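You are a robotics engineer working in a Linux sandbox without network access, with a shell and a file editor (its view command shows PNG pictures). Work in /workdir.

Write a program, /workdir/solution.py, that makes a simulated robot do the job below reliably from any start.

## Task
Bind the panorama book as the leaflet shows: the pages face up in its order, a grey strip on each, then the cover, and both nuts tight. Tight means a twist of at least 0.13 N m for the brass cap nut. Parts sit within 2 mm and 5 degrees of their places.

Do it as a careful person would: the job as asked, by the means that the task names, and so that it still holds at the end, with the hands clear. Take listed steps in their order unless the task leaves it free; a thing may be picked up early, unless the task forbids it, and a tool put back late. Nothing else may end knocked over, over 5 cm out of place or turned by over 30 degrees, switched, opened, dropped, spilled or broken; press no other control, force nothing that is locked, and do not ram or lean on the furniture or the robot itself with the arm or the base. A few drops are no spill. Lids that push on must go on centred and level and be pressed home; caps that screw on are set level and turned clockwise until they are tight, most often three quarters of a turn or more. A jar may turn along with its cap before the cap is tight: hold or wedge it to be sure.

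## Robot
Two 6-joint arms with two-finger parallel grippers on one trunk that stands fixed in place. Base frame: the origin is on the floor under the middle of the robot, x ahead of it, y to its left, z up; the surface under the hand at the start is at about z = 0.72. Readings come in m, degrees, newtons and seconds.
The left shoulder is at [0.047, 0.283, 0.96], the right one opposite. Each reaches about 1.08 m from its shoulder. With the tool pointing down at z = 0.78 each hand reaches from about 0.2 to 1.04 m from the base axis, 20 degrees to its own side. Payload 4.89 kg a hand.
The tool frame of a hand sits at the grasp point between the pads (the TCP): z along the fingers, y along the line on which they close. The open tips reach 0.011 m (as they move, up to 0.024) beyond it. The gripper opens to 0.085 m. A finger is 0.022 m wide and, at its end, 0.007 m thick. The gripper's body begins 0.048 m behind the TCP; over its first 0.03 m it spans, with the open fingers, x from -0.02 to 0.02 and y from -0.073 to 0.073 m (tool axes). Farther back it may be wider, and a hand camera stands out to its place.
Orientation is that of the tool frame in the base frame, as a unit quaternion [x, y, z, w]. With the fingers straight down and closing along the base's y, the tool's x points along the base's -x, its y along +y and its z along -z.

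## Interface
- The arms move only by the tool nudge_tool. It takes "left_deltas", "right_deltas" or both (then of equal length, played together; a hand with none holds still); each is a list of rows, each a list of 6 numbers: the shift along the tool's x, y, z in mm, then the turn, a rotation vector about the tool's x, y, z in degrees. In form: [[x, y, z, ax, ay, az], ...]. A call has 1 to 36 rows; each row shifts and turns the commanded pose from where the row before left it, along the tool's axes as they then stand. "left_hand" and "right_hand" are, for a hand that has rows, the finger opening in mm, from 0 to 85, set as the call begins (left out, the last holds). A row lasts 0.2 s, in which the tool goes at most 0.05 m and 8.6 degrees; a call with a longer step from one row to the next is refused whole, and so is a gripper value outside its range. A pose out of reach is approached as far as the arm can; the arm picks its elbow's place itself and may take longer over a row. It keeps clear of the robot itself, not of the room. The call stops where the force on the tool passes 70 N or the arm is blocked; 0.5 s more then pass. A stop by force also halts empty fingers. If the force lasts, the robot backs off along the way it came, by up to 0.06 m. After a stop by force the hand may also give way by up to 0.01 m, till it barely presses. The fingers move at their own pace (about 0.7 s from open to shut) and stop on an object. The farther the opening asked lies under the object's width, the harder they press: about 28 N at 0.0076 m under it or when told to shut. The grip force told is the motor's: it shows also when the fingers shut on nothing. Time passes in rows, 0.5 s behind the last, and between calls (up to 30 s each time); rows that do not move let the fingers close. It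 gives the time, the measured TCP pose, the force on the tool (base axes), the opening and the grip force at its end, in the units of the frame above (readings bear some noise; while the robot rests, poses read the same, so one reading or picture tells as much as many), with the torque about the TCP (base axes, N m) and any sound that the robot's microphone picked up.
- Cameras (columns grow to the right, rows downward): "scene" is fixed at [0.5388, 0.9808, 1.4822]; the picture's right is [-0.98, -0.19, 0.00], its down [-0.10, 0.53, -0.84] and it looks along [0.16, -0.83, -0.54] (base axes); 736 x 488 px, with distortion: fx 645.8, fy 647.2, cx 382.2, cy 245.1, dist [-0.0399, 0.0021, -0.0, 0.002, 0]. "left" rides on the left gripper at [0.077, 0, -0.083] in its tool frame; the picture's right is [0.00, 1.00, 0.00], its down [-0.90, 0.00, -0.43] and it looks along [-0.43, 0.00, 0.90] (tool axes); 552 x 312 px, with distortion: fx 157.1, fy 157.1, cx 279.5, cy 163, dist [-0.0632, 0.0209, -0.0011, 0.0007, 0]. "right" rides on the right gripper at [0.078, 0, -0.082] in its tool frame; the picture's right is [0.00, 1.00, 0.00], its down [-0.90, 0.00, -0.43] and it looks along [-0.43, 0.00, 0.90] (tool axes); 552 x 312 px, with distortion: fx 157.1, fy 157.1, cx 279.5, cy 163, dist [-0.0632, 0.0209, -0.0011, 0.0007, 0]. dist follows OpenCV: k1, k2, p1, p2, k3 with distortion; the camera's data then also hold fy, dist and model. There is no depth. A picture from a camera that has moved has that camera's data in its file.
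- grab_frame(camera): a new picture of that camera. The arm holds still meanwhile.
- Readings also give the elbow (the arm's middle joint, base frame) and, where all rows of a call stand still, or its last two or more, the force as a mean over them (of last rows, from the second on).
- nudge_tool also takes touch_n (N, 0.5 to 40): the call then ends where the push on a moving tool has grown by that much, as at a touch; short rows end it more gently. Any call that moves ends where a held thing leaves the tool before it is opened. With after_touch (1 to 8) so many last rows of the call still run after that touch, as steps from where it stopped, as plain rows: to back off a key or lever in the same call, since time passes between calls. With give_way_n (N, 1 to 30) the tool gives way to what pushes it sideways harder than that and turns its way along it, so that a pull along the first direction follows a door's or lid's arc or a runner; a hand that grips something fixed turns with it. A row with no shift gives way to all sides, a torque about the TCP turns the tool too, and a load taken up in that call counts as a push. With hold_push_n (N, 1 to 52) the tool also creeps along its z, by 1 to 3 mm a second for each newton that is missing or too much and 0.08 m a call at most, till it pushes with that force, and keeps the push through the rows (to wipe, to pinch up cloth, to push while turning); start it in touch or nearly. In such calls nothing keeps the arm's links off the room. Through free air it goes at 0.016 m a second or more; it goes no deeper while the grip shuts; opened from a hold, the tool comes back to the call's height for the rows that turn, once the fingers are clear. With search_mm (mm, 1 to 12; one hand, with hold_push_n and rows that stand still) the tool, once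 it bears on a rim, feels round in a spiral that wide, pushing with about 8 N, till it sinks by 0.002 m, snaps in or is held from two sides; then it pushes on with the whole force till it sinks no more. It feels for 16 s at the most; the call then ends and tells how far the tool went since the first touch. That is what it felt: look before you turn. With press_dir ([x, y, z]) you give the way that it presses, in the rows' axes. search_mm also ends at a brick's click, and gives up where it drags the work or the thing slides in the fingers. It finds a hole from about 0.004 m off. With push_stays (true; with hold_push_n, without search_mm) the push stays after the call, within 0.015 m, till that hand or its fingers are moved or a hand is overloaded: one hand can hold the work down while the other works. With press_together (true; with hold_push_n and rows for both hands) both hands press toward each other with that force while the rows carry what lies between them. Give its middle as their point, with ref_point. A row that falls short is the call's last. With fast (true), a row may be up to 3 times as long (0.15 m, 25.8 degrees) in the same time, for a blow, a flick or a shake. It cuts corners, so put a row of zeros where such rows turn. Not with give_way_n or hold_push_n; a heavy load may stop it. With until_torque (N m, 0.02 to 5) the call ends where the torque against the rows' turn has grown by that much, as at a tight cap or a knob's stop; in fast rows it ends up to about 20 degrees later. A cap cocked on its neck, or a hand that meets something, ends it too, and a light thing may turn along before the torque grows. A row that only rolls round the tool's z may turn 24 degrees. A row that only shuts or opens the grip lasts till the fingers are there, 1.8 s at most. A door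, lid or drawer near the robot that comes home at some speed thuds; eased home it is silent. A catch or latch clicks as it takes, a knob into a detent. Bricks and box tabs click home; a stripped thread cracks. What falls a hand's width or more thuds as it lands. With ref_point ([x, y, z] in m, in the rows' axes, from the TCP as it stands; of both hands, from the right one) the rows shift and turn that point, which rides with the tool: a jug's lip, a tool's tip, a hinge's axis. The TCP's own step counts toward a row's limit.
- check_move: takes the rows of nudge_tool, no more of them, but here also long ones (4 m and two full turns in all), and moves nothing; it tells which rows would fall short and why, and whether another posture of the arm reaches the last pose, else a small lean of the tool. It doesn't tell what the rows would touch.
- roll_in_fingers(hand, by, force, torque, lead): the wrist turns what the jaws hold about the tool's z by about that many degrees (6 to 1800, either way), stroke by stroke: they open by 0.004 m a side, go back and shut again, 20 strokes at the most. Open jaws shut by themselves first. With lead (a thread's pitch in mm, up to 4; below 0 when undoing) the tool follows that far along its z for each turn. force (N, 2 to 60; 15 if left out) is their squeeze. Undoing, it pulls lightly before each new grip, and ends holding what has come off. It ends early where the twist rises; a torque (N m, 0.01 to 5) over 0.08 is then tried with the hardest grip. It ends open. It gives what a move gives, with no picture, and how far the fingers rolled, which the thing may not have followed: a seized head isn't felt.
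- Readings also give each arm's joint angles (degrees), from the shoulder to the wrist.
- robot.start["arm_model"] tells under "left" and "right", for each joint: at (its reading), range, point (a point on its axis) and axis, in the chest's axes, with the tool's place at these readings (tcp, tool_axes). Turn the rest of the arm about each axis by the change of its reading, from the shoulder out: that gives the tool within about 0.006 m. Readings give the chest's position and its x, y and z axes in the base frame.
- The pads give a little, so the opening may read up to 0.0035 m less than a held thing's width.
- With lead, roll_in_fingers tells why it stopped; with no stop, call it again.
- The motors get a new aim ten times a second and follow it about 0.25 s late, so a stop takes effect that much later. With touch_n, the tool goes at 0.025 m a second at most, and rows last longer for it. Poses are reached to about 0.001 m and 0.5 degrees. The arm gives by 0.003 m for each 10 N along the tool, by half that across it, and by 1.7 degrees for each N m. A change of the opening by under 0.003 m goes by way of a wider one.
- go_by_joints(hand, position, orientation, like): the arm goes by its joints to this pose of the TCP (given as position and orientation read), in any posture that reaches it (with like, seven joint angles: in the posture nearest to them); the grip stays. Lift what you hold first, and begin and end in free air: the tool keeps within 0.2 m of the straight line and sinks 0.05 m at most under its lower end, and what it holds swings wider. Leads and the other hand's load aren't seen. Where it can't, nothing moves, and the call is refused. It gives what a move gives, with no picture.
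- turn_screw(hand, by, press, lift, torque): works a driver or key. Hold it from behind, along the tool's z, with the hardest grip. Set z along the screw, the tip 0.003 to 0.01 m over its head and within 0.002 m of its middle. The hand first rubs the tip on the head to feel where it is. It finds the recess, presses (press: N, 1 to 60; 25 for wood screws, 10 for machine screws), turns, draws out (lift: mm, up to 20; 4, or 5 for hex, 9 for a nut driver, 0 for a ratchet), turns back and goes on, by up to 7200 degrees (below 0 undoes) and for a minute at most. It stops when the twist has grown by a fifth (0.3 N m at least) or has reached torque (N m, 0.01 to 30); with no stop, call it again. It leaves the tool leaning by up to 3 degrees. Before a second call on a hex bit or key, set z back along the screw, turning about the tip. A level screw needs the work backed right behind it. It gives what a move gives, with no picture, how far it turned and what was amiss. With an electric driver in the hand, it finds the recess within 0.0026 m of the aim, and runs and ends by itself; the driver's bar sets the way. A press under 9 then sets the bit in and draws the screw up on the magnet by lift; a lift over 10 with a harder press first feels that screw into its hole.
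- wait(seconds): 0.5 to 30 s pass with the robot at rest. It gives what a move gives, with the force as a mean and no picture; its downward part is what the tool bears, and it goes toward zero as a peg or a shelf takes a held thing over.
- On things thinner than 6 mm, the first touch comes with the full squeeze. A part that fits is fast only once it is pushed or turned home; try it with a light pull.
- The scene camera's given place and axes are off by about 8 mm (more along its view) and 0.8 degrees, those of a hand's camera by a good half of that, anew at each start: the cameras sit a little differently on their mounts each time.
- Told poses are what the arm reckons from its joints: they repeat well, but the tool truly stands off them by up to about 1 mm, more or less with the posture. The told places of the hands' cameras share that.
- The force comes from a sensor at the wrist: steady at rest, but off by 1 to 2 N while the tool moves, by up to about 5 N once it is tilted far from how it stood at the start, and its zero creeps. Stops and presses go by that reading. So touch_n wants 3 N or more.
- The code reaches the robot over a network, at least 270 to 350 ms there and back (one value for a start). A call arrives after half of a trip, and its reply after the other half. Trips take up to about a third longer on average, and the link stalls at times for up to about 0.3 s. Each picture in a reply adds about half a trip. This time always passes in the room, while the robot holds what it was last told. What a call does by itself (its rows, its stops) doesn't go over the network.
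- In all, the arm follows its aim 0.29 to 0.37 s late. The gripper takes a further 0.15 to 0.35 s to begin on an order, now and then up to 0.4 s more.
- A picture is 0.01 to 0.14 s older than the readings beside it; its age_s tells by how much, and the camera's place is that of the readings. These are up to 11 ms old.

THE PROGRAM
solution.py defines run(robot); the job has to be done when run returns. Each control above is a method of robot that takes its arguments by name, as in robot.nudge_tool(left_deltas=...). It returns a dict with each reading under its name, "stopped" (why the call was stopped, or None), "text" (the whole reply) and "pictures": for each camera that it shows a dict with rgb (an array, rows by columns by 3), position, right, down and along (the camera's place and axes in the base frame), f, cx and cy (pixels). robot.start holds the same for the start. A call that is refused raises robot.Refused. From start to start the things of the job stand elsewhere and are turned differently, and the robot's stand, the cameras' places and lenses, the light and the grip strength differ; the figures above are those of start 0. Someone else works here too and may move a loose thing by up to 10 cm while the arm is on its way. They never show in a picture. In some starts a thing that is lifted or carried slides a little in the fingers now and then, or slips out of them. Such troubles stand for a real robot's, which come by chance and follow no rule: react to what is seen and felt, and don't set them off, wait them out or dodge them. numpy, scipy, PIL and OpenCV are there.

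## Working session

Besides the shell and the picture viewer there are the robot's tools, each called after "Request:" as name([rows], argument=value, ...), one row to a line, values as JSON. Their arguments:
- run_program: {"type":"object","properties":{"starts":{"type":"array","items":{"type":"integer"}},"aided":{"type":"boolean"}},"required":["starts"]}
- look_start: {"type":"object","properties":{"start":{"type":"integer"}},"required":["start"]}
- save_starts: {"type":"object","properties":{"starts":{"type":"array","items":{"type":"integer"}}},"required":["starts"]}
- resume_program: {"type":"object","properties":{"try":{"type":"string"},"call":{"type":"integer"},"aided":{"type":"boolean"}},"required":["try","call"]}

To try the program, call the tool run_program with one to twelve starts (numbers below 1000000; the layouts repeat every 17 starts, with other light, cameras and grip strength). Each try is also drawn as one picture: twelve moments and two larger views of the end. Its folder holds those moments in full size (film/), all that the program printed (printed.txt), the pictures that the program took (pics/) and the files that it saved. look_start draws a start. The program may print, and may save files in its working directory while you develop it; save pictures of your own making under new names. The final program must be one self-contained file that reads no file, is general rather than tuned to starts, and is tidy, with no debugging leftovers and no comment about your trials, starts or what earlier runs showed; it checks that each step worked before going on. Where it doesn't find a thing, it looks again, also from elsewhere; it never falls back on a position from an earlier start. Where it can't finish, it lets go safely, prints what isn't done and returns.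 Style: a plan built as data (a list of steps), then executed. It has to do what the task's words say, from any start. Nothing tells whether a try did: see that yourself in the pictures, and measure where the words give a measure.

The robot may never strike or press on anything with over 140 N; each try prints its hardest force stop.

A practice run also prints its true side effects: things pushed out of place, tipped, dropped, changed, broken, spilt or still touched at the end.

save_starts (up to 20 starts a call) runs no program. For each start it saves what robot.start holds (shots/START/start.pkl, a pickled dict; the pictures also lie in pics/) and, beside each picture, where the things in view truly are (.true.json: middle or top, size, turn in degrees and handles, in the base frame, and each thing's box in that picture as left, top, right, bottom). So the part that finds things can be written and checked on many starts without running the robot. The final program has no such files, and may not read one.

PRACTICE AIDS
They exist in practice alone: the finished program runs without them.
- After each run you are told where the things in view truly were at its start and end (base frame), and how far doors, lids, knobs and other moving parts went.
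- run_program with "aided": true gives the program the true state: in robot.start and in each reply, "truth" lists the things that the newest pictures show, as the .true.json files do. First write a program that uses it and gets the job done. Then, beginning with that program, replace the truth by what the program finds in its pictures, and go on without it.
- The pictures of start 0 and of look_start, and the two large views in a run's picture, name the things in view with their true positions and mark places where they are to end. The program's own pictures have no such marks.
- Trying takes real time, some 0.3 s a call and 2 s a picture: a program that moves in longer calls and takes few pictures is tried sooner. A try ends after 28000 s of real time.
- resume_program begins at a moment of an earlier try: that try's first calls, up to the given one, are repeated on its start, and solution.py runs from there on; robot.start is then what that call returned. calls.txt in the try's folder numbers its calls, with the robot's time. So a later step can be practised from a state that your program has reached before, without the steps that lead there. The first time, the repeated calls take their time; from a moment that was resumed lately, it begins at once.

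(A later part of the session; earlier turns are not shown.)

Request:
run_program(starts=[34,35,37,38,40,41,42,43], aided=true)

```text
start 34: the program ran to its end; ended at 1349 s after 616 calls; force stops 0; side effects: none; picture: runs/019_start34/film.png
truly, at the start (base frame, m): red album page middle [0.666, -0.019, 0.74], turned 8.0 degrees; spacer strip middle [0.666, 0.055, 0.728], turned -18.0 degrees; yellow album page middle [0.768, -0.318, 0.74], turned -91.0 degrees; spacer strip middle [0.94, 0.146, 0.729], turned -92.0 degrees; green album page middle [0.912, 0.135, 0.734], turned 49.0 degrees; spacer strip middle [0.679, -0.068, 0.739], turned -1.0 degrees; blue album page middle [0.903, -0.306, 0.733], turned 75.0 degrees; spacer strip middle [0.589, 0.082, 0.722], turned 78.0 degrees; purple album page middle [0.724, 0.275, 0.732], turned -174.0 degrees; spacer strip middle [0.733, -0.116, 0.739], turned -124.0 degrees; front album cover middle [0.665, -0.355, 0.737], turned 79.0 degrees; brass cap nut middle [0.92, -0.115, 0.726], turned -41.0 degrees; brass cap nut middle [0.898, -0.004, 0.726], turned 76.0 degrees; page rest middle [0.755, 0.185, 0.728], turned -90.0 degrees; cover rest middle [0.768, -0.318, 0.728], turned -91.0 degrees; strip rest middle [0.679, -0.068, 0.728], turned -1.0 degrees
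truly, at the end (base frame, m): red album page middle [0.84, -0.05, 0.744], turned -90.0 degrees; spacer strip middle [0.919, -0.174, 0.724], turned -135.0 degrees; yellow album page middle [0.84, -0.05, 0.749], turned -90.0 degrees; spacer strip middle [0.677, -0.104, 0.74], turned 179.0 degrees; green album page middle [0.667, -0.076, 0.74], turned -45.0 degrees; blue album page middle [0.943, -0.175, 0.723], turned 45.0 degrees; spacer strip middle [0.86, -0.051, 0.754], turned -90.0 degrees; purple album page middle [0.949, -0.197, 0.728], turned 47.0 degrees; spacer strip middle [0.86, -0.051, 0.75], turned 90.0 degrees; front album cover middle [0.665, -0.355, 0.737], turned 79.0 degrees; brass cap nut middle [0.92, -0.115, 0.726], turned -41.0 degrees; brass cap nut middle [0.898, -0.004, 0.726], turned 76.0 degrees; yellow felt pen middle [0.8, 0.576, 0.795], turned -90.0 degrees; red felt pen middle [0.85, 0.576, 0.795], turned -90.0 degrees; pen block middle [0.85, 0.6, 0.738], turned -90.0 degrees
came down on something
[616] Stopped: the fingers came down on something. Not done: thread strip; thread cover; screw 0; screw 1; tighten 0; withdraw
 real 1179 cpu 137

start 35: the program ran to its end; ended at 1692 s after 760 calls; force stops 0; side effects: none; picture: runs/019_start35/film.png
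truly, at the start (base frame, m): red album page middle [0.898, 0.252, 0.733], turned 88.0 degrees; spacer strip middle [0.698, 0.093, 0.739], turned 0.0 degrees; yellow album page middle [0.708, -0.128, 0.733], turned -24.0 degrees; spacer strip middle [0.6, 0.041, 0.722], turned 95.0 degrees; green album page middle [0.712, 0.302, 0.738], turned -68.0 degrees; spacer strip middle [0.766, 0.109, 0.738], turned 172.0 degrees; blue album page middle [0.883, -0.258, 0.736], turned 107.0 degrees; spacer strip middle [0.914, 0.104, 0.723], turned 10.0 degrees; purple album page middle [0.691, 0.012, 0.74], turned -150.0 degrees; spacer strip middle [0.825, -0.098, 0.738], turned 31.0 degrees; front album cover middle [0.661, -0.349, 0.737], turned 114.0 degrees; brass cap nut middle [0.909, -0.123, 0.726], turned -69.0 degrees; brass cap nut middle [0.922, -0.023, 0.726], turned -61.0 degrees; cover rest middle [0.755, -0.286, 0.728], turned -71.0 degrees; page rest middle [0.756, 0.269, 0.728], turned -93.0 degrees; strip rest middle [0.698, 0.0, 0.728], turned 0.0 degrees
truly, at the end (base frame, m): red album page middle [0.84, -0.001, 0.744], turned -90.0 degrees; spacer strip middle [0.86, -0.001, 0.756], turned 90.0 degrees; yellow album page middle [0.84, 0.0, 0.749], turned -90.0 degrees; spacer strip middle [0.86, -0.001, 0.761], turned 90.0 degrees; green album page middle [0.84, -0.001, 0.755], turned -90.0 degrees; spacer strip middle [0.86, -0.001, 0.766], turned 90.0 degrees; blue album page middle [0.84, 0.0, 0.76], turned -90.0 degrees; spacer strip middle [0.86, -0.001, 0.745], turned -90.0 degrees; purple album page middle [0.84, 0.0, 0.766], turned -90.0 degrees; spacer strip middle [0.86, 0.0, 0.75], turned -90.0 degrees; front album cover middle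 [0.84, 0.0, 0.77], turned -91.0 degrees; brass cap nut middle [0.86, 0.044, 0.778], turned 140.0 degrees; brass cap nut middle [0.86, -0.046, 0.778], turned -38.0 degrees; yellow felt pen middle [0.8, 0.626, 0.795], turned -90.0 degrees; orange felt pen middle [0.8, 0.674, 0.795], turned -90.0 degrees; red felt pen middle [0.85, 0.626, 0.795], turned -90.0 degrees
n row 11 (left hand): the torque grew by the amount asked; the commanded pose is now the measured one
[759] == step withdraw
[760] The book is bound.
 real 1801 cpu 141

start 37: the program ran to its end; ended at 1642 s after 743 calls; force stops 0; side effects: none; picture: runs/019_start37/film.png
truly, at the start (base frame, m): red album page middle [0.866, 0.179, 0.74], turned 56.0 degrees; spacer strip middle [0.656, 0.003, 0.735], turned -100.0 degrees; yellow album page middle [0.714, -0.049, 0.736], turned -118.0 degrees; spacer strip middle [0.7, 0.122, 0.731], turned 171.0 degrees; green album page middle [0.662, 0.146, 0.74], turned -89.0 degrees; spacer strip middle [0.6, -0.04, 0.722], turned 89.0 degrees; blue album page middle [0.917, -0.083, 0.723], turned -91.0 degrees; spacer strip middle [0.605, 0.142, 0.722], turned 84.0 degrees; purple album page middle [0.745, 0.274, 0.738], turned -85.0 degrees; spacer strip middle [0.628, -0.165, 0.731], turned -117.0 degrees; front album cover middle [0.827, -0.331, 0.734], turned -96.0 degrees; brass cap nut middle [0.816, -0.101, 0.726], turned 12.0 degrees; brass cap nut middle [0.899, 0.04, 0.726], turned -138.0 degrees; cover rest middle [0.755, -0.235, 0.728], turned -90.0 degrees; page rest middle [0.755, 0.235, 0.728], turned -90.0 degrees; strip rest middle [0.698, 0.0, 0.728], turned 0.0 degrees
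truly, at the end (base frame, m): red album page middle [0.84, 0.0, 0.744], turned -90.0 degrees; spacer strip middle [0.86, 0.0, 0.761], turned 90.0 degrees; yellow album page middle [0.84, 0.0, 0.749], turned -90.0 degrees; spacer strip middle [0.86, 0.0, 0.756], turned -90.0 degrees; green album page middle [0.84, 0.0, 0.755], turned -90.0 degrees; spacer strip middle [0.86, -0.001, 0.75], turned 90.0 degrees; blue album page middle [0.84, 0.0, 0.76], turned -90.0 degrees; spacer strip middle [0.86, -0.001, 0.745], turned -90.0 degrees; purple album page middle [0.84, 0.0, 0.766], turned -90.0 degrees; spacer strip middle [0.86, 0.0, 0.766], turned 90.0 degrees; front album cover middle [0.84, 0.0, 0.77], turned -90.0 degrees; brass cap nut middle [0.86, 0.044, 0.778], turned 165.0 degrees; brass cap nut middle [0.86, -0.046, 0.778], turned 103.0 degrees; orange felt pen middle [0.8, 0.674, 0.795], turned -90.0 degrees; red felt pen middle [0.85, 0.626, 0.795], turned -90.0 degrees; blue felt pen middle [0.85, 0.674, 0.795], turned -90.0 degrees
in row 3 (left hand): the torque grew by the amount asked; the commanded pose is now the measured one
[742] == step withdraw
[743] The book is bound.
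 real 1717 cpu 113

start 38: the program ran to its end; ended at 1305 s after 585 calls; force stops 0; side effects: none; picture: runs/019_start38/film.png
truly, at the start (base frame, m): red album page middle [0.912, 0.216, 0.737], turned -133.0 degrees; spacer strip middle [0.76, 0.081, 0.722], turned 176.0 degrees; yellow album page middle [0.88, -0.297, 0.732], turned 38.0 degrees; spacer strip middle [0.694, -0.153, 0.739], turned 172.0 degrees; green album page middle [0.708, 0.179, 0.74], turned -87.0 degrees; spacer strip middle [0.698, -0.05, 0.739], turned 0.0 degrees; blue album page middle [0.681, 0.026, 0.74], turned -28.0 degrees; spacer strip middle [0.727, -0.188, 0.722], turned 7.0 degrees; purple album page middle [0.785, 0.238, 0.74], turned 87.0 degrees; spacer strip middle [0.723, -0.137, 0.736], turned 170.0 degrees; front album cover middle [0.696, -0.283, 0.735], turned 147.0 degrees; brass cap nut middle [0.637, 0.224, 0.726], turned -50.0 degrees; brass cap nut middle [0.946, -0.156, 0.726], turned -81.0 degrees; page rest middle [0.795, 0.183, 0.728], turned -87.0 degrees; strip rest middle [0.698, -0.05, 0.728], turned 0.0 degrees; cover rest middle [0.733, -0.294, 0.728], turned -93.0 degrees
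truly, at the end (base frame, m): red album page middle [0.839, -0.051, 0.744], turned -90.0 degrees; spacer strip middle [0.859, -0.05, 0.766], turned 90.0 degrees; yellow album page middle [0.84, -0.051, 0.749], turned -90.0 degrees; spacer strip middle [0.859, -0.051, 0.745], turned 90.0 degrees; green album page middle [0.839, -0.051, 0.755], turned -90.0 degrees; spacer strip middle [0.859, -0.05, 0.756], turned -90.0 degrees; blue album page middle [0.839, -0.051, 0.76], turned -90.0 degrees; spacer strip middle [0.859, -0.051, 0.761], turned 90.0 degrees; purple album page middle [0.839, -0.05, 0.766], turned -90.0 degrees; spacer strip middle [0.859, -0.051, 0.75], turned -90.0 degrees; front album cover middle [0.839, -0.05, 0.77], turned -90.0 degrees; brass cap nut middle [0.86, -0.006, 0.778], turned 171.0 degrees; brass cap nut middle [0.946, -0.156, 0.726], turned -81.0 degrees; red felt pen middle [0.85, 0.576, 0.795], turned -90.0 degrees; pen block middle [0.85, 0.6, 0.738], turned -90.0 degrees
00 20.4 0.07 None
[583] TROUBLE the nut does not get tight
[585] Stopped: the nut does not get tight. Not done: screw 0; screw 1; tighten 0; withdraw
 real 1531 cpu 76

start 40: the program ran to its end; ended at 1684 s after 840 calls; force stops 0; side effects: none; picture: runs/019_start40/film.png
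truly, at the start (base frame, m): red album page middle [0.867, 0.28, 0.734], turned -92.0 degrees; spacer strip middle [0.66, 0.144, 0.738], turned -140.0 degrees; yellow album page middle [0.733, -0.282, 0.74], turned -91.0 degrees; spacer strip middle [0.867, 0.111, 0.726], turned -14.0 degrees; green album page middle [0.693, 0.272, 0.735], turned 180.0 degrees; spacer strip middle [0.621, -0.1, 0.722], turned 91.0 degrees; blue album page middle [0.809, -0.332, 0.739], turned -90.0 degrees; spacer strip middle [0.781, -0.056, 0.728], turned 91.0 degrees; purple album page middle [0.66, 0.029, 0.739], turned 176.0 degrees; spacer strip middle [0.705, -0.147, 0.739], turned 1.0 degrees; front album cover middle [0.623, -0.264, 0.739], turned -65.0 degrees; brass cap nut middle [0.933, 0.053, 0.726], turned -52.0 degrees; brass cap nut middle [0.902, -0.003, 0.726], turned 28.0 degrees; page rest middle [0.737, 0.199, 0.728], turned -85.0 degrees; cover rest middle [0.733, -0.282, 0.728], turned -91.0 degrees; yellow felt pen middle [0.8, 0.576, 0.795], turned -90.0 degrees
truly, at the end (base frame, m): red album page middle [0.839, -0.049, 0.744], turned -90.0 degrees; yellow album page middle [0.84, -0.05, 0.749], turned -90.0 degrees; green album page middle [0.84, -0.049, 0.755], turned -90.0 degrees; blue album page middle [0.84, -0.049, 0.76], turned -91.0 degrees; spacer strip middle [0.781, -0.056, 0.728], turned 91.0 degrees; purple album page middle [0.84, -0.05, 0.766], turned -90.0 degrees; spacer strip middle [0.859, -0.05, 0.745], turned 90.0 degrees; front album cover middle [0.658, -0.282, 0.739], turned 89.0 degrees; brass cap nut middle [0.933, 0.053, 0.726], turned -52.0 degrees; brass cap nut middle [0.902, -0.003, 0.726], turned 28.0 degrees
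t that can be taken
[840] Stopped: found no strip part that can be taken. Not done: thread strip; thread cover; screw 0; screw 1; tighten 0; withdraw
 real 1274 cpu 129

start 41: the program ran to its end; ended at 1241 s after 576 calls; force stops 0; side effects: none; picture: runs/019_start41/film.png
truly, at the start (base frame, m): red album page middle [0.925, 0.17, 0.723], turned 62.0 degrees; spacer strip middle [0.59, 0.211, 0.722], turned -91.0 degrees; yellow album page middle [0.717, -0.084, 0.74], turned -14.0 degrees; spacer strip middle [0.655, 0.097, 0.736], turned -36.0 degrees; green album page middle [0.67, 0.24, 0.74], turned -90.0 degrees; spacer strip middle [0.713, -0.121, 0.73], turned 1.0 degrees; blue album page middle [0.907, -0.31, 0.736], turned -13.0 degrees; spacer strip middle [0.714, 0.026, 0.736], turned 47.0 degrees; purple album page middle [0.81, 0.163, 0.738], turned -89.0 degrees; spacer strip middle [0.932, -0.132, 0.722], turned -108.0 degrees; front album cover middle [0.631, -0.246, 0.736], turned -87.0 degrees; brass cap nut middle [0.952, 0.123, 0.726], turned 119.0 degrees; brass cap nut middle [0.899, 0.04, 0.726], turned 149.0 degrees; page rest middle [0.758, 0.24, 0.728], turned -90.0 degrees; strip rest middle [0.689, 0.017, 0.728], turned 2.0 degrees; cover rest middle [0.761, -0.246, 0.728], turned -89.0 degrees
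truly, at the end (base frame, m): red album page middle [0.841, 0.0, 0.744], turned -90.0 degrees; yellow album page middle [0.814, -0.004, 0.749], turned 86.0 degrees; spacer strip middle [0.655, 0.097, 0.736], turned -36.0 degrees; green album page middle [0.84, 0.0, 0.757], turned -90.0 degrees; spacer strip middle [0.852, -0.001, 0.75], turned 101.0 degrees; blue album page middle [0.907, -0.31, 0.736], turned -13.0 degrees; spacer strip middle [0.714, 0.026, 0.736], turned 47.0 degrees; purple album page middle [0.81, 0.163, 0.738], turned -89.0 degrees; front album cover middle [0.631, -0.246, 0.736], turned -87.0 degrees; brass cap nut middle [0.952, 0.123, 0.726], turned 119.0 degrees; brass cap nut middle [0.899, 0.04, 0.726], turned 149.0 degrees
ts. Not done: thread green; thread strip; thread blue; thread strip; thread purple; thread strip; thread cover; screw 0; screw 1; tighten 0; withdraw
 real 1060 cpu 105

start 42: the program ran to its end; ended at 365 s after 159 calls; force stops 0; side effects: none; picture: runs/019_start42/film.png
truly, at the start (base frame, m): red album page middle [0.707, 0.144, 0.742], turned -7.0 degrees; spacer strip middle [0.817, 0.265, 0.737], turned -120.0 degrees; yellow album page middle [0.777, -0.333, 0.74], turned -80.0 degrees; spacer strip middle [0.682, 0.016, 0.736], turned -8.0 degrees; green album page middle [0.911, 0.148, 0.723], turned -90.0 degrees; spacer strip middle [0.667, 0.149, 0.735], turned 167.0 degrees; blue album page middle [0.863, -0.263, 0.74], turned 116.0 degrees; spacer strip middle [0.711, -0.095, 0.739], turned 3.0 degrees; purple album page middle [0.698, -0.07, 0.742], turned -32.0 degrees; spacer strip middle [0.913, -0.06, 0.722], turned -99.0 degrees; front album cover middle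 [0.681, -0.298, 0.739], turned 93.0 degrees; brass cap nut middle [0.992, -0.072, 0.726], turned 90.0 degrees; brass cap nut middle [0.985, 0.003, 0.726], turned 15.0 degrees; page rest middle [0.751, 0.193, 0.728], turned -88.0 degrees; yellow felt pen middle [0.8, 0.576, 0.795], turned -90.0 degrees; cover rest middle [0.777, -0.333, 0.728], turned -80.0 degrees
truly, at the end (base frame, m): red album page middle [0.719, 0.104, 0.733], turned -3.0 degrees; spacer strip middle [0.817, 0.265, 0.737], turned -120.0 degrees; yellow album page middle [0.777, -0.333, 0.74], turned -80.0 degrees; spacer strip middle [0.682, 0.016, 0.736], turned -8.0 degrees; green album page middle [0.911, 0.148, 0.723], turned -90.0 degrees; spacer strip middle [0.668, 0.155, 0.734], turned 169.0 degrees; blue album page middle [0.863, -0.263, 0.74], turned 116.0 degrees; spacer strip middle [0.711, -0.095, 0.739], turned 3.0 degrees; purple album page middle [0.698, -0.07, 0.742], turned -32.0 degrees; spacer strip middle [0.913, -0.06, 0.722], turned -99.0 degrees; front album cover middle [0.681, -0.298, 0.739], turned 93.0 degrees; brass cap nut middle [0.992, -0.072, 0.726], turned 90.0 degrees; brass cap nut middle [0.985, 0.003, 0.726], turned 15.0 degrees; red clip cup middle [0.67, 0.56, 0.741], turned -90.0 degrees; green clip cup middle [0.67, 0.645, 0.741], turned -90.0 degrees; pen ring middle [0.67, 0.75, 0.728], turned -78.0 degrees
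thread strip; thread green; thread strip; thread blue; thread strip; thread purple; thread strip; thread cover; screw 0; screw 1; tighten 0; withdraw
 real 320 cpu 37

start 43: the program ran to its end; ended at 1275 s after 557 calls; force stops 0; side effects: none; picture: runs/019_start43/film.png
truly, at the start (base frame, m): red album page middle [0.928, 0.201, 0.723], turned -85.0 degrees; spacer strip middle [0.862, 0.113, 0.737], turned 81.0 degrees; yellow album page middle [0.87, -0.364, 0.74], turned -151.0 degrees; spacer strip middle [0.698, -0.003, 0.739], turned 0.0 degrees; green album page middle [0.673, 0.156, 0.737], turned -94.0 degrees; spacer strip middle [0.853, -0.212, 0.733], turned 24.0 degrees; blue album page middle [0.661, -0.051, 0.738], turned -2.0 degrees; spacer strip middle [0.871, -0.326, 0.73], turned 152.0 degrees; purple album page middle [0.759, 0.14, 0.739], turned -80.0 degrees; spacer strip middle [0.942, -0.159, 0.722], turned -104.0 degrees; front album cover middle [0.67, -0.271, 0.739], turned -99.0 degrees; brass cap nut middle [0.915, -0.047, 0.726], turned 151.0 degrees; brass cap nut middle [0.961, 0.021, 0.726], turned 70.0 degrees; cover rest middle [0.757, -0.285, 0.728], turned -99.0 degrees; strip rest middle [0.698, -0.05, 0.728], turned 0.0 degrees; page rest middle [0.755, 0.185, 0.728], turned -90.0 degrees
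truly, at the end (base frame, m): red album page middle [0.84, -0.05, 0.744], turned -90.0 degrees; spacer strip middle [0.86, -0.05, 0.75], turned 90.0 degrees; yellow album page middle [0.841, -0.05, 0.749], turned -90.0 degrees; spacer strip middle [0.86, -0.05, 0.745], turned -90.0 degrees; green album page middle [0.84, -0.05, 0.755], turned -90.0 degrees; spacer strip middle [0.86, -0.049, 0.761], turned -90.0 degrees; blue album page middle [0.84, -0.049, 0.76], turned -90.0 degrees; spacer strip middle [0.861, -0.049, 0.766], turned -90.0 degrees; purple album page middle [0.84, -0.049, 0.766], turned -90.0 degrees; spacer strip middle [0.86, -0.05, 0.756], turned -90.0 degrees; front album cover middle [0.84, -0.049, 0.77], turned -90.0 degrees; brass cap nut middle [0.86, -0.095, 0.778], turned -31.0 degrees; brass cap nut middle [0.86, -0.005, 0.778], turned 147.0 degrees; red felt pen middle [0.85, 0.576, 0.795], turned -90.0 degrees
 row 10 (right hand): the torque grew by the amount asked; the commanded pose is now the measured one
[556] == step withdraw
[557] The book is bound.
 real 1435 cpu 129
```

```bash
cd /workdir; cat > dev/lg.sh <<'EOF'
#!/bin/bash
# lg.sh RUN [from to]: brief or full log
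d=$(ls -d /workdir/runs/$1* | head -1)
if [ -z "$2" ]; then grep -E 'TROUBLE|drag |put down|pick |Stop|bound|Error|search|survey' $d/out.txt | sed -E 's/\| [-0-9. ]+\)/)/g; s/\.[0-9]+//g' | cut -c1-${W:-105}
else awk -F'[][]' -v a=$2 -v b=$3 '$2>=a && $2<=b' $d/out.txt | cut -c1-${W:-190}; fi
EOF
chmod +x dev/lg.sh; for s in 35 37 43 38; do echo "--- $s"; grep -E 'TROUBLE|search|tighten|nut touch' runs/019_start$s/out.txt | cut -c1-70; done
```

```text
--- 35
[293] TROUBLE the holes did not take the posts
[334] TROUBLE the fingers missed the blue part
[373] TROUBLE the fingers missed the strip part
[519] TROUBLE the holes did not take the posts
[590]   nut touch [-0.2  0.3 -3.5] [ 0.2 -0.3  1.4]
[591]   nut search [ 2.3  0.4 -3.7] [ 0.  -1.6  1.3] t: 1260.7
[627]   tighten 0.25 100 28.7 0.09 None
[632]   tighten 0.18 139 28.3 -0.08 stopped in row 10 (left hand): the
[672]   nut touch [ 1.2 -1.  -3.9] [1.1 0.7 1.7]
[673]   nut search [ 6.4 -1.6 -3.9] [-2.6  8.7  6.1] t: 1469.8
[689] TROUBLE the nut has come off the post
[706]   nut touch [ 1.1 -0.3 -5. ] [ 1.  -0.1  1.6]
[737]   tighten 0.25 101 28.4 0.11 None
[742]   tighten 0.18 136 29.6 -0.08 stopped in row 11 (right hand): th
[744] == step tighten 0
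[752]   tighten 0.25 100 28.6 0.14 None
[757]   tighten 0.18 137 28.7 -0.08 stopped in row 11 (left hand): the
--- 37
[155] TROUBLE the fingers missed the strip part
[168] TROUBLE the fingers missed the strip part
[181] TROUBLE the fingers missed the strip part
[442] TROUBLE the strip part does not lie flat on the posts
[452] TROUBLE the fingers missed the strip part
[467] TROUBLE the fingers missed the strip part
[480] TROUBLE the fingers missed the strip part
[493] TROUBLE the fingers missed the strip part
[532] TROUBLE found no strip part that can be taken
[581]   nut touch [-0.6 -0.1 -3.8] [0.  0.  0.1]
[582]   nut search [ 2.4 -0.  -3.5] [-0.5  0.1  0.1] t: 1230.4
[618]   tighten 0.25 100 27.0 0.15 None
[623]   tighten 0.18 131 26.7 -0.05 stopped in row 13 (left hand): the
[663]   nut touch [ 0.9  0.8 -3.7] [-0.3  1.3  0.8]
[664]   nut search [ 0.7  1.7 -3.8] [0.1 0.8 0.6] t: 1439.0
[700]   tighten 0.25 100 26.6 0.12 None
[705]   tighten 0.18 100 26.4 0.12 None
[707] TROUBLE the nut does not get tight
[720]   tighten 0.25 100 27.0 0.04 None
[725]   tighten 0.18 157 26.7 -0.1 stopped in row 3 (right hand): the 
[727] == step tighten 0
[735]   tighten 0.25 100 26.8 0.19 None
[740]   tighten 0.18 158 26.2 -0.1 stopped in row 3 (left hand): the t
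--- 43
[381] TROUBLE the fingers came down on something
[417]   nut touch [ 0.9 -0.4 -4. ] [ 0.9 -0.6  0.8]
[453]   tighten 0.25 123 39.3 0.0 stopped in row 17 (left hand): the t
[458]   tighten 0.18 158 38.7 -0.08 stopped in row 3 (left hand): the 
[499]   nut touch [-0.8 -0.8 -4.8] [0.  1.5 1.5]
[535]   tighten 0.25 100 38.8 0.1 None
[540]   tighten 0.18 148 39.0 -0.11 stopped in row 6 (right hand): the
[542] == step tighten 0
[549]   tighten 0.25 138 38.9 -0.08 stopped in row 10 (right hand): th
[554]   tighten 0.18 140 38.5 -0.06 stopped in row 10 (right hand): th
--- 38
[210] TROUBLE the fingers missed the strip part
[400]   nut touch [ 0.7 -0.7 -4.5] [0.7 0.5 1.6]
[436]   tighten 0.25 100 21.0 0.12 None
[441]   tighten 0.18 100 20.4 0.11 None
[443] TROUBLE the nut does not get tight
[456]   tighten 0.25 100 20.5 0.08 None
[461]   tighten 0.18 100 20.6 0.08 None
[463] TROUBLE the nut does not get tight
[476]   tighten 0.25 100 21.1 0.06 None
[481]   tighten 0.18 100 21.2 0.03 None
[483] TROUBLE the nut does not get tight
[496]   tighten 0.25 100 21.2 0.05 None
[501]   tighten 0.18 100 21.2 0.04 None
[503] TROUBLE the nut does not get tight
[516]   tighten 0.25 100 21.0 0.04 None
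[521]   tighten 0.18 100 20.8 0.05 None
[523] TROUBLE the nut does not get tight
[536]   tighten 0.25 100 20.9 0.06 None
[541]   tighten 0.18 100 21.5 0.07 None
[543] TROUBLE the nut does not get tight
[556]   tighten 0.25 100 20.8 0.08 None
[561]   tighten 0.18 100 21.1 0.07 None
[563] TROUBLE the nut does not get tight
[576]   tighten 0.25 100 20.8 0.08 None
[581]   tighten 0.18 100 20.4 0.07 None
[583] TROUBLE the nut does not get tight
[585] Stopped: the nut does not get tight. Not done: screw 0; screw 1;
```

```bash
cd /workdir; dev/lg.sh 019_start37 140 200 | grep -v -e moves -e home -e held; dev/lg.sh 019_start37 425 470 | grep -v -e moves -e home -e held; python3 dev/rl.py show 019_start37 145 150 162 434 440 447
```

```text
[142] inspect l strip [714. 120. 736.] -> [([700.3, 122.3, 731.5], 7, 0.52)]
[147] inspect r strip [599. -41. 722.] -> [([599.2, -40.8, 721.8], 0, 0.76)]
[147] pick strip right (599.2 -40.8 720.0 | 0.0 0.0 89.0) 0.76 cost 0.8 w 16/22 True (0.0 -0.0 24.3 | -0.0 -0.0 0.0)
[149]   last look (0.1 0.1 0.0 | 0.0 0.0 -0.1) 1.00 0.73
[151]   feel True (-0.4 -0.9 -1.0 | -0.0 -0.2 -0.3) growth 0.3
[154]   grip 10.4 0.2 (-0.7 -1.4 -3.2 | 0.1 -0.1 -0.3) [0.3 0.5 2.5]
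[155] TROUBLE the fingers missed the strip part
[160] inspect r strip [599. -41. 722.] -> [([599.2, -40.8, 721.8], 0, 0.75)]
[160] pick strip right (599.2 -40.8 720.0 | 0.0 0.0 89.8) 0.75 cost 1.0 w 16/22 True (-15.0 -0.0 24.3 | 0.0 -0.0 0.0)
[162]   last look (-0.4 -0.3 0.0 | 0.0 0.0 -0.0) 1.00 0.69
[164]   feel True (-0.3 -0.9 -1.7 | 0.2 -0.0 0.2) growth 0.3
[167]   grip 10.4 0.2 (-0.3 -0.9 -3.3 | 0.2 -0.0 0.2) [-0.2  0.5  2.3]
[168] TROUBLE the fingers missed the strip part
[173] inspect r strip [599. -41. 722.] -> [([599.3, -40.6, 721.8], 0, 0.78)]
[173] pick strip right (599.3 -40.6 720.0 | 0.0 0.0 89.8) 0.78 cost 1.0 w 16/22 True (15.0 -0.0 24.3 | -0.0 -0.0 0.0)
[175]   last look (0.1 0.0 0.0 | 0.0 0.0 -0.1) 1.00 0.72
[177]   feel True (-0.5 -0.4 -0.5 | 0.2 -0.0 -0.0) growth 0.3
[180]   grip 10.4 0.0 (-0.9 -0.6 -3.2 | 0.1 -0.1 -0.5) [-0.3  0.9  3.2]
[181] TROUBLE the fingers missed the strip part
[186] inspect r strip [599. -41. 722.] -> [([599.1, -40.6, 721.8], 0, 0.74)]
[186] pick strip right (599.1 -40.6 720.0 | 0.0 0.0 89.7) 0.74 cost 1.7 w 16/22 True (-30.0 -0.0 24.3 | 0.0 -0.0 0.0)
[188]   last look (-0.4 -0.1 0.0 | 0.0 0.0 -0.0) 1.00 0.68
[190]   feel True (-0.9 -0.7 0.4 | 0.2 -0.0 -0.0) growth 0.3
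[193]   grip 16.0 17.0 (-1.6 -0.6 -0.9 | 0.1 0.1 -0.0) [0.3 0.6 0.4]
[430]   down False [[0.2, 0.1, -8.1], [0.6, 0.1, -7.5]] [-0.5  0.7  0.9]
[431]   seated False 11.8 (-0.3 1.1 -11.9 | -0.2 -0.5 0.3) [-0.2  0.4  0.8]
[437]   seat [1.8 1.  4.4] 0.72
[437]   seat [ 1.8 90.8  4.4] 0.72
[442]   seat [1.9 0.4 6. ] 0.58
[442]   seat [ 1.9 90.3  6. ] 0.58
[442] TROUBLE the strip part does not lie flat on the posts
[443] pick strip right (857.7 -1.1 766.9 | 8.3 4.5 89.1) 0.58 cost 0.3 w 16/26 True (1.7 -0.0 25.3 | -12.6 -0.0 179.6)
[446]   last look (-0.3 -0.6 0.0 | 0.0 0.0 0.8) 1.00 0.66
[448]   feel True (1.0 1.0 1.6 | 0.1 -0.1 0.1) growth 0.5
[451]   grip 11.5 2.7 (1.2 1.7 -0.5 | -0.2 -0.0 0.2) [3.1 0.9 1.6]
[452] TROUBLE the fingers missed the strip part
[457] inspect r strip [858.  -1. 769.] -> [([858.0, -1.1, 766.3], 2, 0.69)]
[457] pick strip right (858.0 -1.1 764.5 | -1.5 -1.2 89.7) 0.69 cost 17.4 w 16/19 True (-70.8 -4.2 25.7 | 9.9 -23.9 -2.1)
[459]   last look (0.6 1.3 0.0 | 0.0 0.0 1.1) 0.00 0.00
[463]   feel True (-1.0 -0.9 -0.8 | 0.0 -0.0 0.4) growth 0.1
[466]   grip 11.5 2.5 (-0.9 -2.0 -1.9 | 0.3 -0.1 0.3) [3.1 0.9 1. ]
[467] TROUBLE the fingers missed the strip part
```

View /workdir/v/a.png

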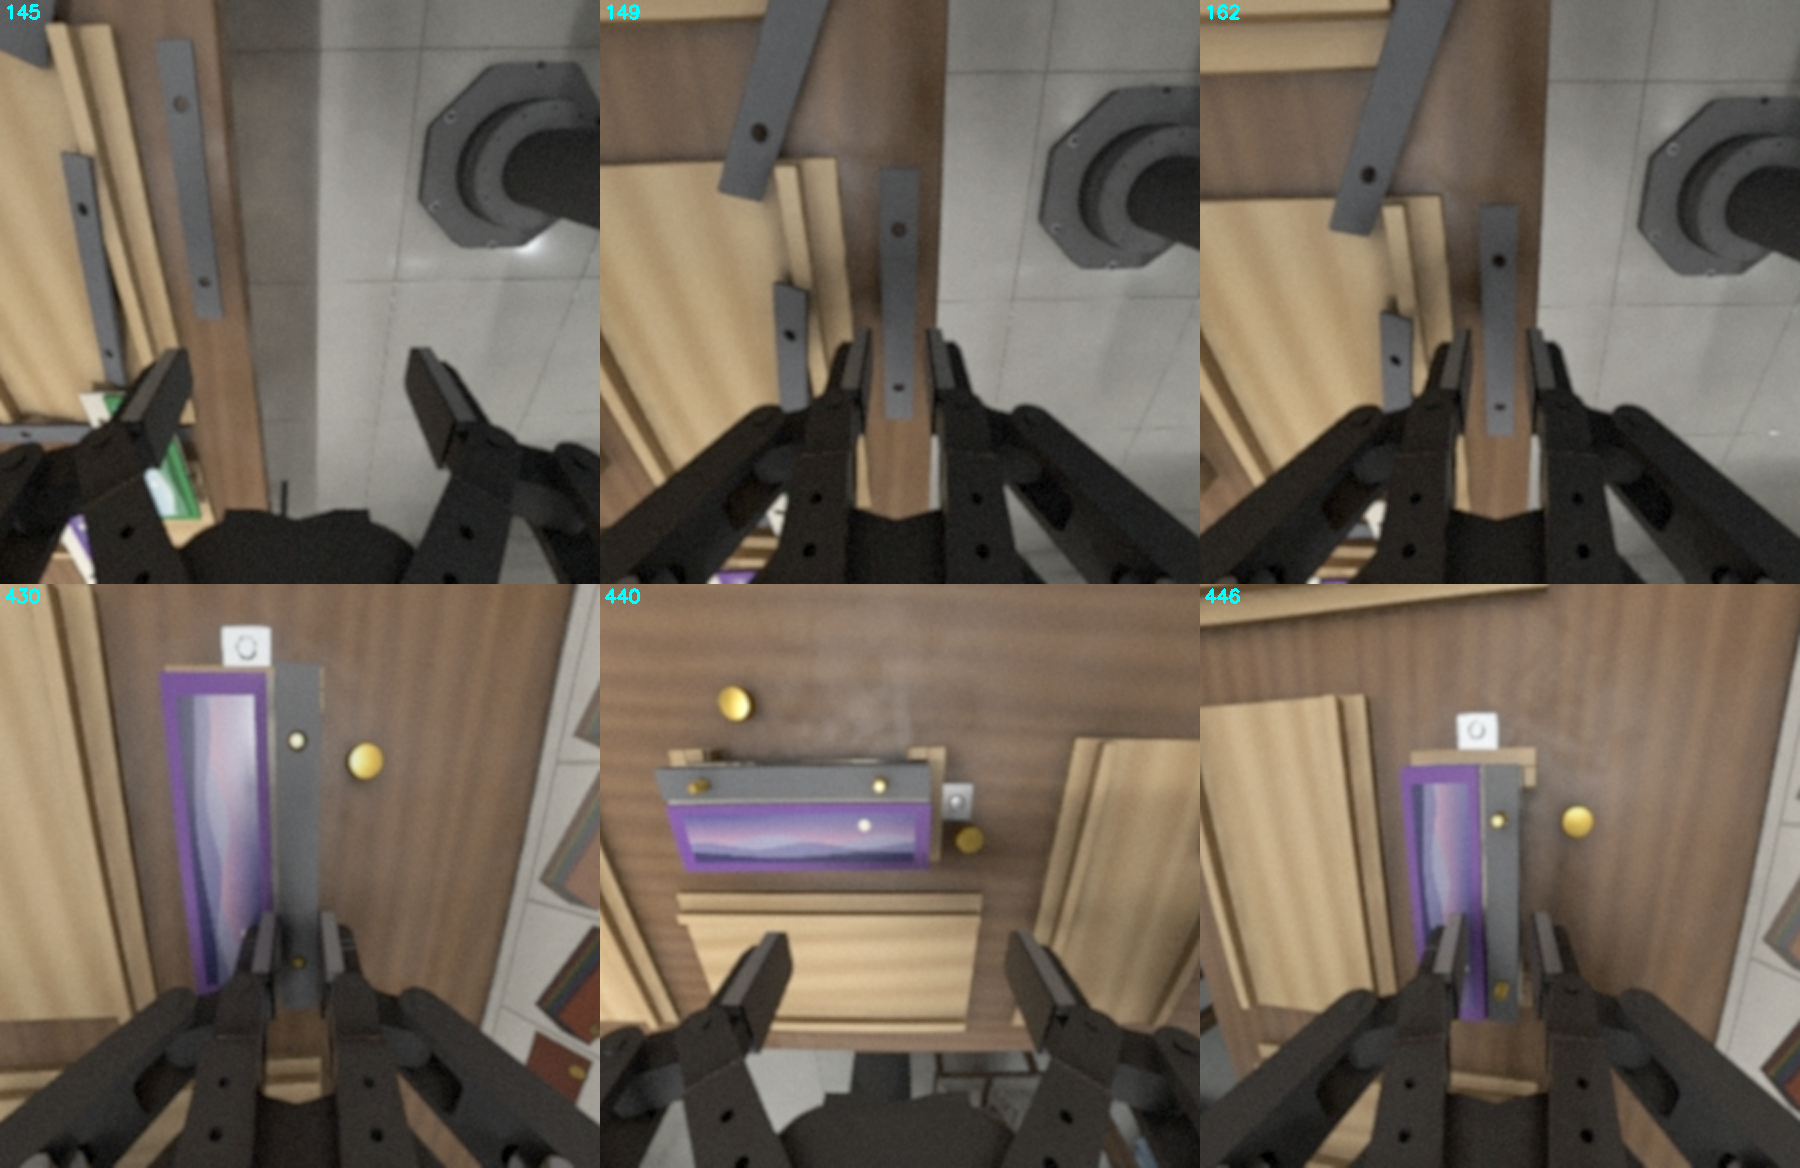

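```bash
cd /workdir; python3 dev/rl.py calls 019_start37 149 155 | cut -c1-200;  python3 dev/rl.py calls 019_start37 176 180| cut -c1-200; python3 dev/rl.py calls 019_start37 189 193| cut -c1-200; for s in 34 35 38 40 41 42 43; do echo $s; grep -B3 'fingers missed' runs/019_start$s/out.txt | grep -e feel -e grip | cut -c1-100; done
```

```text
149 look right
150 nudge r 2 [-0.3  0.1  7.1  0.   0.1  0.2] {} t341.8 [599.9 -40.4 762.3] w21.6 g0 [0.2, 1.1, 0.5] 
151 nudge r 13 [ 0.   0.  20.8  0.   0.   0. ] {'touch_n': 3.5} t345.1 [600.  -40.3 745.3] w21.6 g0 [-0.1, 0.1, 0.2] stopped in row 12 (right hand): the force on the tool change
152 nudge r 2 [-0.4 -0.9 -2.4 -0.  -0.2 -0.3] {} t346.4 [601.  -39.8 747.4] w22.1 g0 [-0.6, 0.2, -0.3] 
153 nudge r 2 [0.5 1.  1.7 0.  0.  0. ] {} t348.0 [600.3 -40.1 746.3] w22.1 g0 [0.1, 0.5, -0.1] 
154 nudge r 1 [0. 0. 0. 0. 0. 0.] {'right_hand': 10.5} t350.4 [600.5 -40.  747.5] w10.4 g0 [0.3, 0.5, 2.5] 
155 nudge r 1 [0. 0. 0. 0. 0. 0.] {'right_hand': 22.0} t351.9 [600.4 -40.1 746. ] w22.4 g0 [0.0, 0.7, -0.1] 
176 nudge r 2 [-0.1 -0.2  7.  -0.  -0.   0.1] {} t396.5 [599.6 -24.9 762.3] w22.4 g0 [0.1, 0.7, -0.2] 
177 nudge r 13 [ 0.   0.  20.8  0.   0.   0. ] {'touch_n': 3.5} t400.0 [599.8 -25.  744.8] w22.4 g0 [0.4, 0.8, 0.2] stopped in row 13 (right hand): the force on the tool change
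178 nudge r 2 [-0.5 -0.4 -2.4  0.2 -0.  -0. ] {} t401.3 [600.8 -24.6 747. ] w22.4 g0 [0.4, 0.7, 0.0] 
179 nudge r 2 [ 0.4  1.   1.8  0.  -0.  -0.1] {} t402.7 [599.9 -24.9 746.1] w22.4 g0 [0.3, 0.6, -0.1] 
180 nudge r 1 [0. 0. 0. 0. 0. 0.] {'right_hand': 10.5} t404.5 [600.  -24.6 747.5] w10.4 g0 [-0.3, 0.9, 3.2] 
189 nudge r 2 [ 0.2 -0.1  7.2 -0.  -0.   0. ] {} t424.0 [599.4 -70.1 762.7] w21.6 g0 [0.3, 0.8, 0.2] 
190 nudge r 13 [ 0.   0.  20.8  0.   0.   0. ] {'touch_n': 3.5} t427.5 [599.6 -70.  743.9] w21.6 g0 [0.1, 0.5, 0.7] stopped in row 13 (right hand): the force on the tool change
191 nudge r 2 [-0.9 -0.6 -2.4  0.2 -0.  -0. ] {} t428.9 [599.7 -70.1 746. ] w21.6 g0 [0.2, 0.6, 0.2] 
192 nudge r 2 [-0.1  0.1  1.7  0.1 -0.1  0. ] {} t430.3 [599.5 -69.2 745.2] w21.6 g0 [0.2, 0.4, 0.5] 
193 nudge r 1 [0. 0. 0. 0. 0. 0.] {'right_hand': 10.5} t431.9 [599.5 -69.3 745.2] w16.0 g17 [0.3, 0.6, 0.4] 
34
[245]   feel True (-0.3 -0.9 0.1 | 0.3 -0.2 -0.1) growth 0.5
[248]   grip 10.4 0.0 (-0.5 -0.8 -2.5 | 0.4 -0.3 -0.1) [ 0.4 -0.3  2.4]
35
[331]   feel False (1.2 -1.0 2.3 | 0.2 -0.2 -0.3) growth 1.4
[333]   grip 51.5 6.1 (1.5 0.3 -2.4 | 0.2 -0.1 -0.2) [-2.1 -0.3  5.2]
[369]   feel True (-0.6 -0.3 -1.7 | -0.1 0.1 0.3) growth 0.3
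[372]   grip 9.9 0.2 (-1.0 -0.3 -3.5 | -0.1 0.1 0.3) [-0.2  0.8  3.8]
38
[206]   feel True (-0.5 1.0 -1.7 | 0.1 -0.1 -0.2) growth 0.3
[209]   grip 10.4 0.1 (-1.4 1.1 -3.5 | 0.1 -0.5 -0.2) [-0.3  0.1  1.1]
40
[402]   feel True (-1.0 0.3 -1.4 | -0.2 -0.0 -0.1) growth 0.3
[405]   grip 10.4 0.2 (-0.9 0.5 -3.0 | -0.2 -0.0 -0.1) [ 0.1 -0.4  1.7]
[415]   feel True (-0.8 0.1 -1.4 | -0.1 -0.1 -0.1) growth 0.3
[418]   grip 10.7 0.1 (-0.8 0.1 -3.1 | -0.1 -0.1 -0.1) [ 0.1 -0.2  1.3]
[428]   feel True (-0.8 -0.3 -1.5 | -0.1 -0.1 -0.1) growth 0.3
[431]   grip 10.4 0.0 (-1.2 -1.2 -2.9 | -0.1 -0.1 -0.1) [ 0.  -0.2  1.5]
[443]   feel True (-1.0 0.4 -1.5 | -0.1 -0.1 -0.2) growth 0.1
[446]   grip 10.7 0.0 (-1.2 0.2 -2.8 | -0.1 -0.1 -0.2) [-0.8 -0.5  3.2]
41
42
[89]   feel True (-0.4 0.2 1.3 | -0.1 -0.1 -0.2) growth 1.4
[92]   grip 50.8 2.4 (-0.4 1.8 -3.0 | -0.1 -0.2 -0.3) [0.3 1.5 6. ]
[115]   feel False (-0.3 0.4 2.7 | 0.2 -0.1 0.1) growth 1.4
[117]   grip 51.2 2.8 (-0.1 1.6 -2.8 | 0.2 -0.1 0.1) [-1.1  0.5  6.5]
[127]   feel False (-0.2 0.2 2.4 | 0.2 0.2 -0.0) growth 1.4
[129]   grip 51.2 3.5 (-0.3 1.1 -3.1 | 0.3 -0.3 -0.3) [-0.6  1.6  6.5]
43
```

```bash
cd /workdir; dev/lg.sh 019_start42 48 160 | grep -v -e moves -e home | cut -c1-170; python3 dev/rl.py show 019_start42 58 65 72 87 113 125;  python3 dev/rl.py truth 019_start42 58 87 113 125 | cut -c1-200
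```

```text
[51] book right (840.0 -49.5 740.1 | -0.0 -0.0 -90.0) 1.97 (0.2 -0.1 0.0 | 0.0 0.0 0.1)
[51] == step thread red
[56] inspect l red [707. 144. 741.] -> [([707.4, 143.8, 741.2], 16, 0.93)]
[56] pick red left (707.5 143.0 738.6 | -16.2 -1.3 -7.2) 0.93 cost 1.2 w 38/48 True (-0.0 -9.0 24.7 | 0.0 -0.0 -0.0)
[58]   last look (-0.2 -0.2 0.0 | -0.0 0.0 -0.1) 0.91 0.93
[60]   feel False (0.7 0.2 2.4 | 0.3 0.2 -0.2) growth 1.4
[62]   grip 38.0 21.0 (-0.1 0.7 -0.2 | 0.2 0.0 -0.2) [-0.8 -0.2  0.6]
[64]     held (0.1 -0.2 -0.3 | -0.5 0.1 0.4) (0.1 -0.2 -0.3 | -0.9 0.2 0.4) met 65 65 0.89
[65] TROUBLE the left arm stopped: stopped in row 8 (left hand): the held thing left the tool; the commanded pose is now the measured one
[70] inspect l red [762.  67. 753.] -> []
[75] inspect r red [718. 109. 734.] -> [([717.9, 108.8, 733.9], 24, 0.93)]
[75] pick red right (718.0 109.9 731.4 | 23.8 -0.9 -5.2) 0.93 cost 3.2 w 56/62 True (-10.0 1.7 20.9 | -5.0 -0.0 0.0)
[77]   last look (0.5 0.2 0.0 | 0.0 0.0 -0.1) 1.00 0.94
[79]   feel True (-0.4 -0.6 -2.3 | 0.1 0.0 -0.3) growth 1.4
[80] TROUBLE the fingers came down on something
[85] inspect r red [718. 109. 734.] -> [([717.7, 108.9, 733.9], 24, 0.94)]
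[85] pick red right (717.8 110.0 731.4 | 24.0 -0.8 -5.3) 0.94 cost 3.9 w 56/62 True (-25.0 1.7 20.9 | -5.0 -0.0 0.0)
[87]   last look (0.6 0.1 0.0 | 0.0 0.0 -0.0) 1.00 0.93
[89]   feel True (-0.4 0.2 1.3 | -0.1 -0.1 -0.2) growth 1.4
[92]   grip 50.8 2.4 (-0.4 1.8 -3.0 | -0.1 -0.2 -0.3) [0.3 1.5 6. ]
[93] TROUBLE the fingers missed the red part
[98] inspect r red [718. 109. 734.] -> [([717.7, 108.6, 733.8], 24, 0.93)]
[98] pick red right (717.8 109.8 731.3 | 24.2 -0.9 -4.7) 0.93 cost 4.7 w 56/59 True (5.0 1.7 20.8 | -5.0 -0.0 0.0)
[100]   last look (1.1 0.3 0.0 | 0.0 0.0 -0.1) 1.00 0.94
[104]   feel True (-0.4 -1.0 -3.2 | 0.0 0.3 0.1) growth 0.7
[105] TROUBLE the fingers came down on something
[111] inspect l red [719. 108. 734.] -> [([718.9, 107.6, 733.8], 24, 0.93)]
[111] pick red left (719.0 108.7 731.2 | 23.9 -0.8 -4.7) 0.93 cost 5.0 w 56/62 True (-40.0 1.7 21.0 | -5.0 -0.0 0.0)
[113]   last look (-0.4 0.1 0.0 | 0.0 0.0 0.1) 1.00 0.92
[115]   feel False (-0.3 0.4 2.7 | 0.2 -0.1 0.1) growth 1.4
[117]   grip 51.2 2.8 (-0.1 1.6 -2.8 | 0.2 -0.1 0.1) [-1.1  0.5  6.5]
[118] TROUBLE the fingers missed the red part
[123] inspect l red [719. 106. 733.] -> [([719.1, 106.3, 733.0], 23, 0.92)]
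[123] pick red left (719.2 107.4 730.4 | 23.4 -1.0 -4.6) 0.92 cost 8.3 w 56/62 True (-55.0 1.7 21.7 | -5.0 -0.0 0.0)
[125]   last look (0.1 0.1 -0.0 | -0.0 -0.0 0.1) 1.00 0.94
[127]   feel False (-0.2 0.2 2.4 | 0.2 0.2 -0.0) growth 1.4
[129]   grip 51.2 3.5 (-0.3 1.1 -3.1 | 0.3 -0.3 -0.3) [-0.6  1.6  6.5]
[130] TROUBLE the fingers missed the red part
[136] inspect r red [718. 104. 733.] -> [([718.0, 104.4, 732.7], 22, 0.94)]
[136] pick red right (718.1 105.5 730.1 | 21.6 -0.7 -3.2) 0.94 cost 8.4 w 38/41 True (-23.4 -9.0 27.8 | 0.0 -8.0 0.0)
[138]   last look (0.8 0.1 -0.0 | -0.0 0.0 -0.3) 0.82 0.93
[142]   feel True (-0.6 -0.6 -3.5 | -0.2 -0.1 0.2) growth 0.3
[143] TROUBLE the fingers came down on something
[148] inspect r red [718. 104. 732.] -> [([718.0, 104.5, 732.4], 22, 0.94)]
[148] pick red right (718.1 105.5 729.9 | 21.6 -0.6 -3.2) 0.94 cost 4.6 w 56/59 True (-25.0 1.6 20.5 | -5.0 -0.0 0.0)
[150]   last look (0.6 0.1 0.0 | 0.0 -0.0 -0.1) 1.00 0.94
[156]   feel True (-0.9 -0.3 -2.8 | 0.1 0.1 -0.0) growth 0.7
[157] TROUBLE the fingers came down on something
[159] Stopped: the fingers came down on something. Not done: thread red; thread strip; thread yellow; thread strip; thread green; thread strip; thread blue; thread strip;
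58 [('red', 707, 144, 742, -7, 16), ('strip', 817, 265, 737, -120, 14), ('yello', 777, -333, 740, -80, 0), ('strip', 682, 16, 736, -8, 5), ('green', 911, 148, 723, -90, 0), ('strip', 667, 149, 735, 16
87 [('red', 718, 108, 734, -5, 24), ('strip', 817, 265, 737, -120, 14), ('yello', 777, -333, 740, -80, 0), ('strip', 682, 16, 736, -8, 5), ('green', 911, 148, 723, -90, 0), ('strip', 668, 154, 734, 16
113 [('red', 718, 108, 734, -5, 24), ('strip', 817, 265, 737, -120, 14), ('yello', 777, -333, 740, -80, 0), ('strip', 682, 16, 736, -8, 5), ('green', 911, 148, 723, -90, 0), ('strip', 668, 154, 734, 1
125 [('red', 719, 107, 734, -5, 23), ('strip', 817, 265, 737, -120, 14), ('yello', 777, -333, 740, -80, 0), ('strip', 682, 16, 736, -8, 5), ('green', 911, 148, 723, -90, 0), ('strip', 668, 154, 734, 1
```

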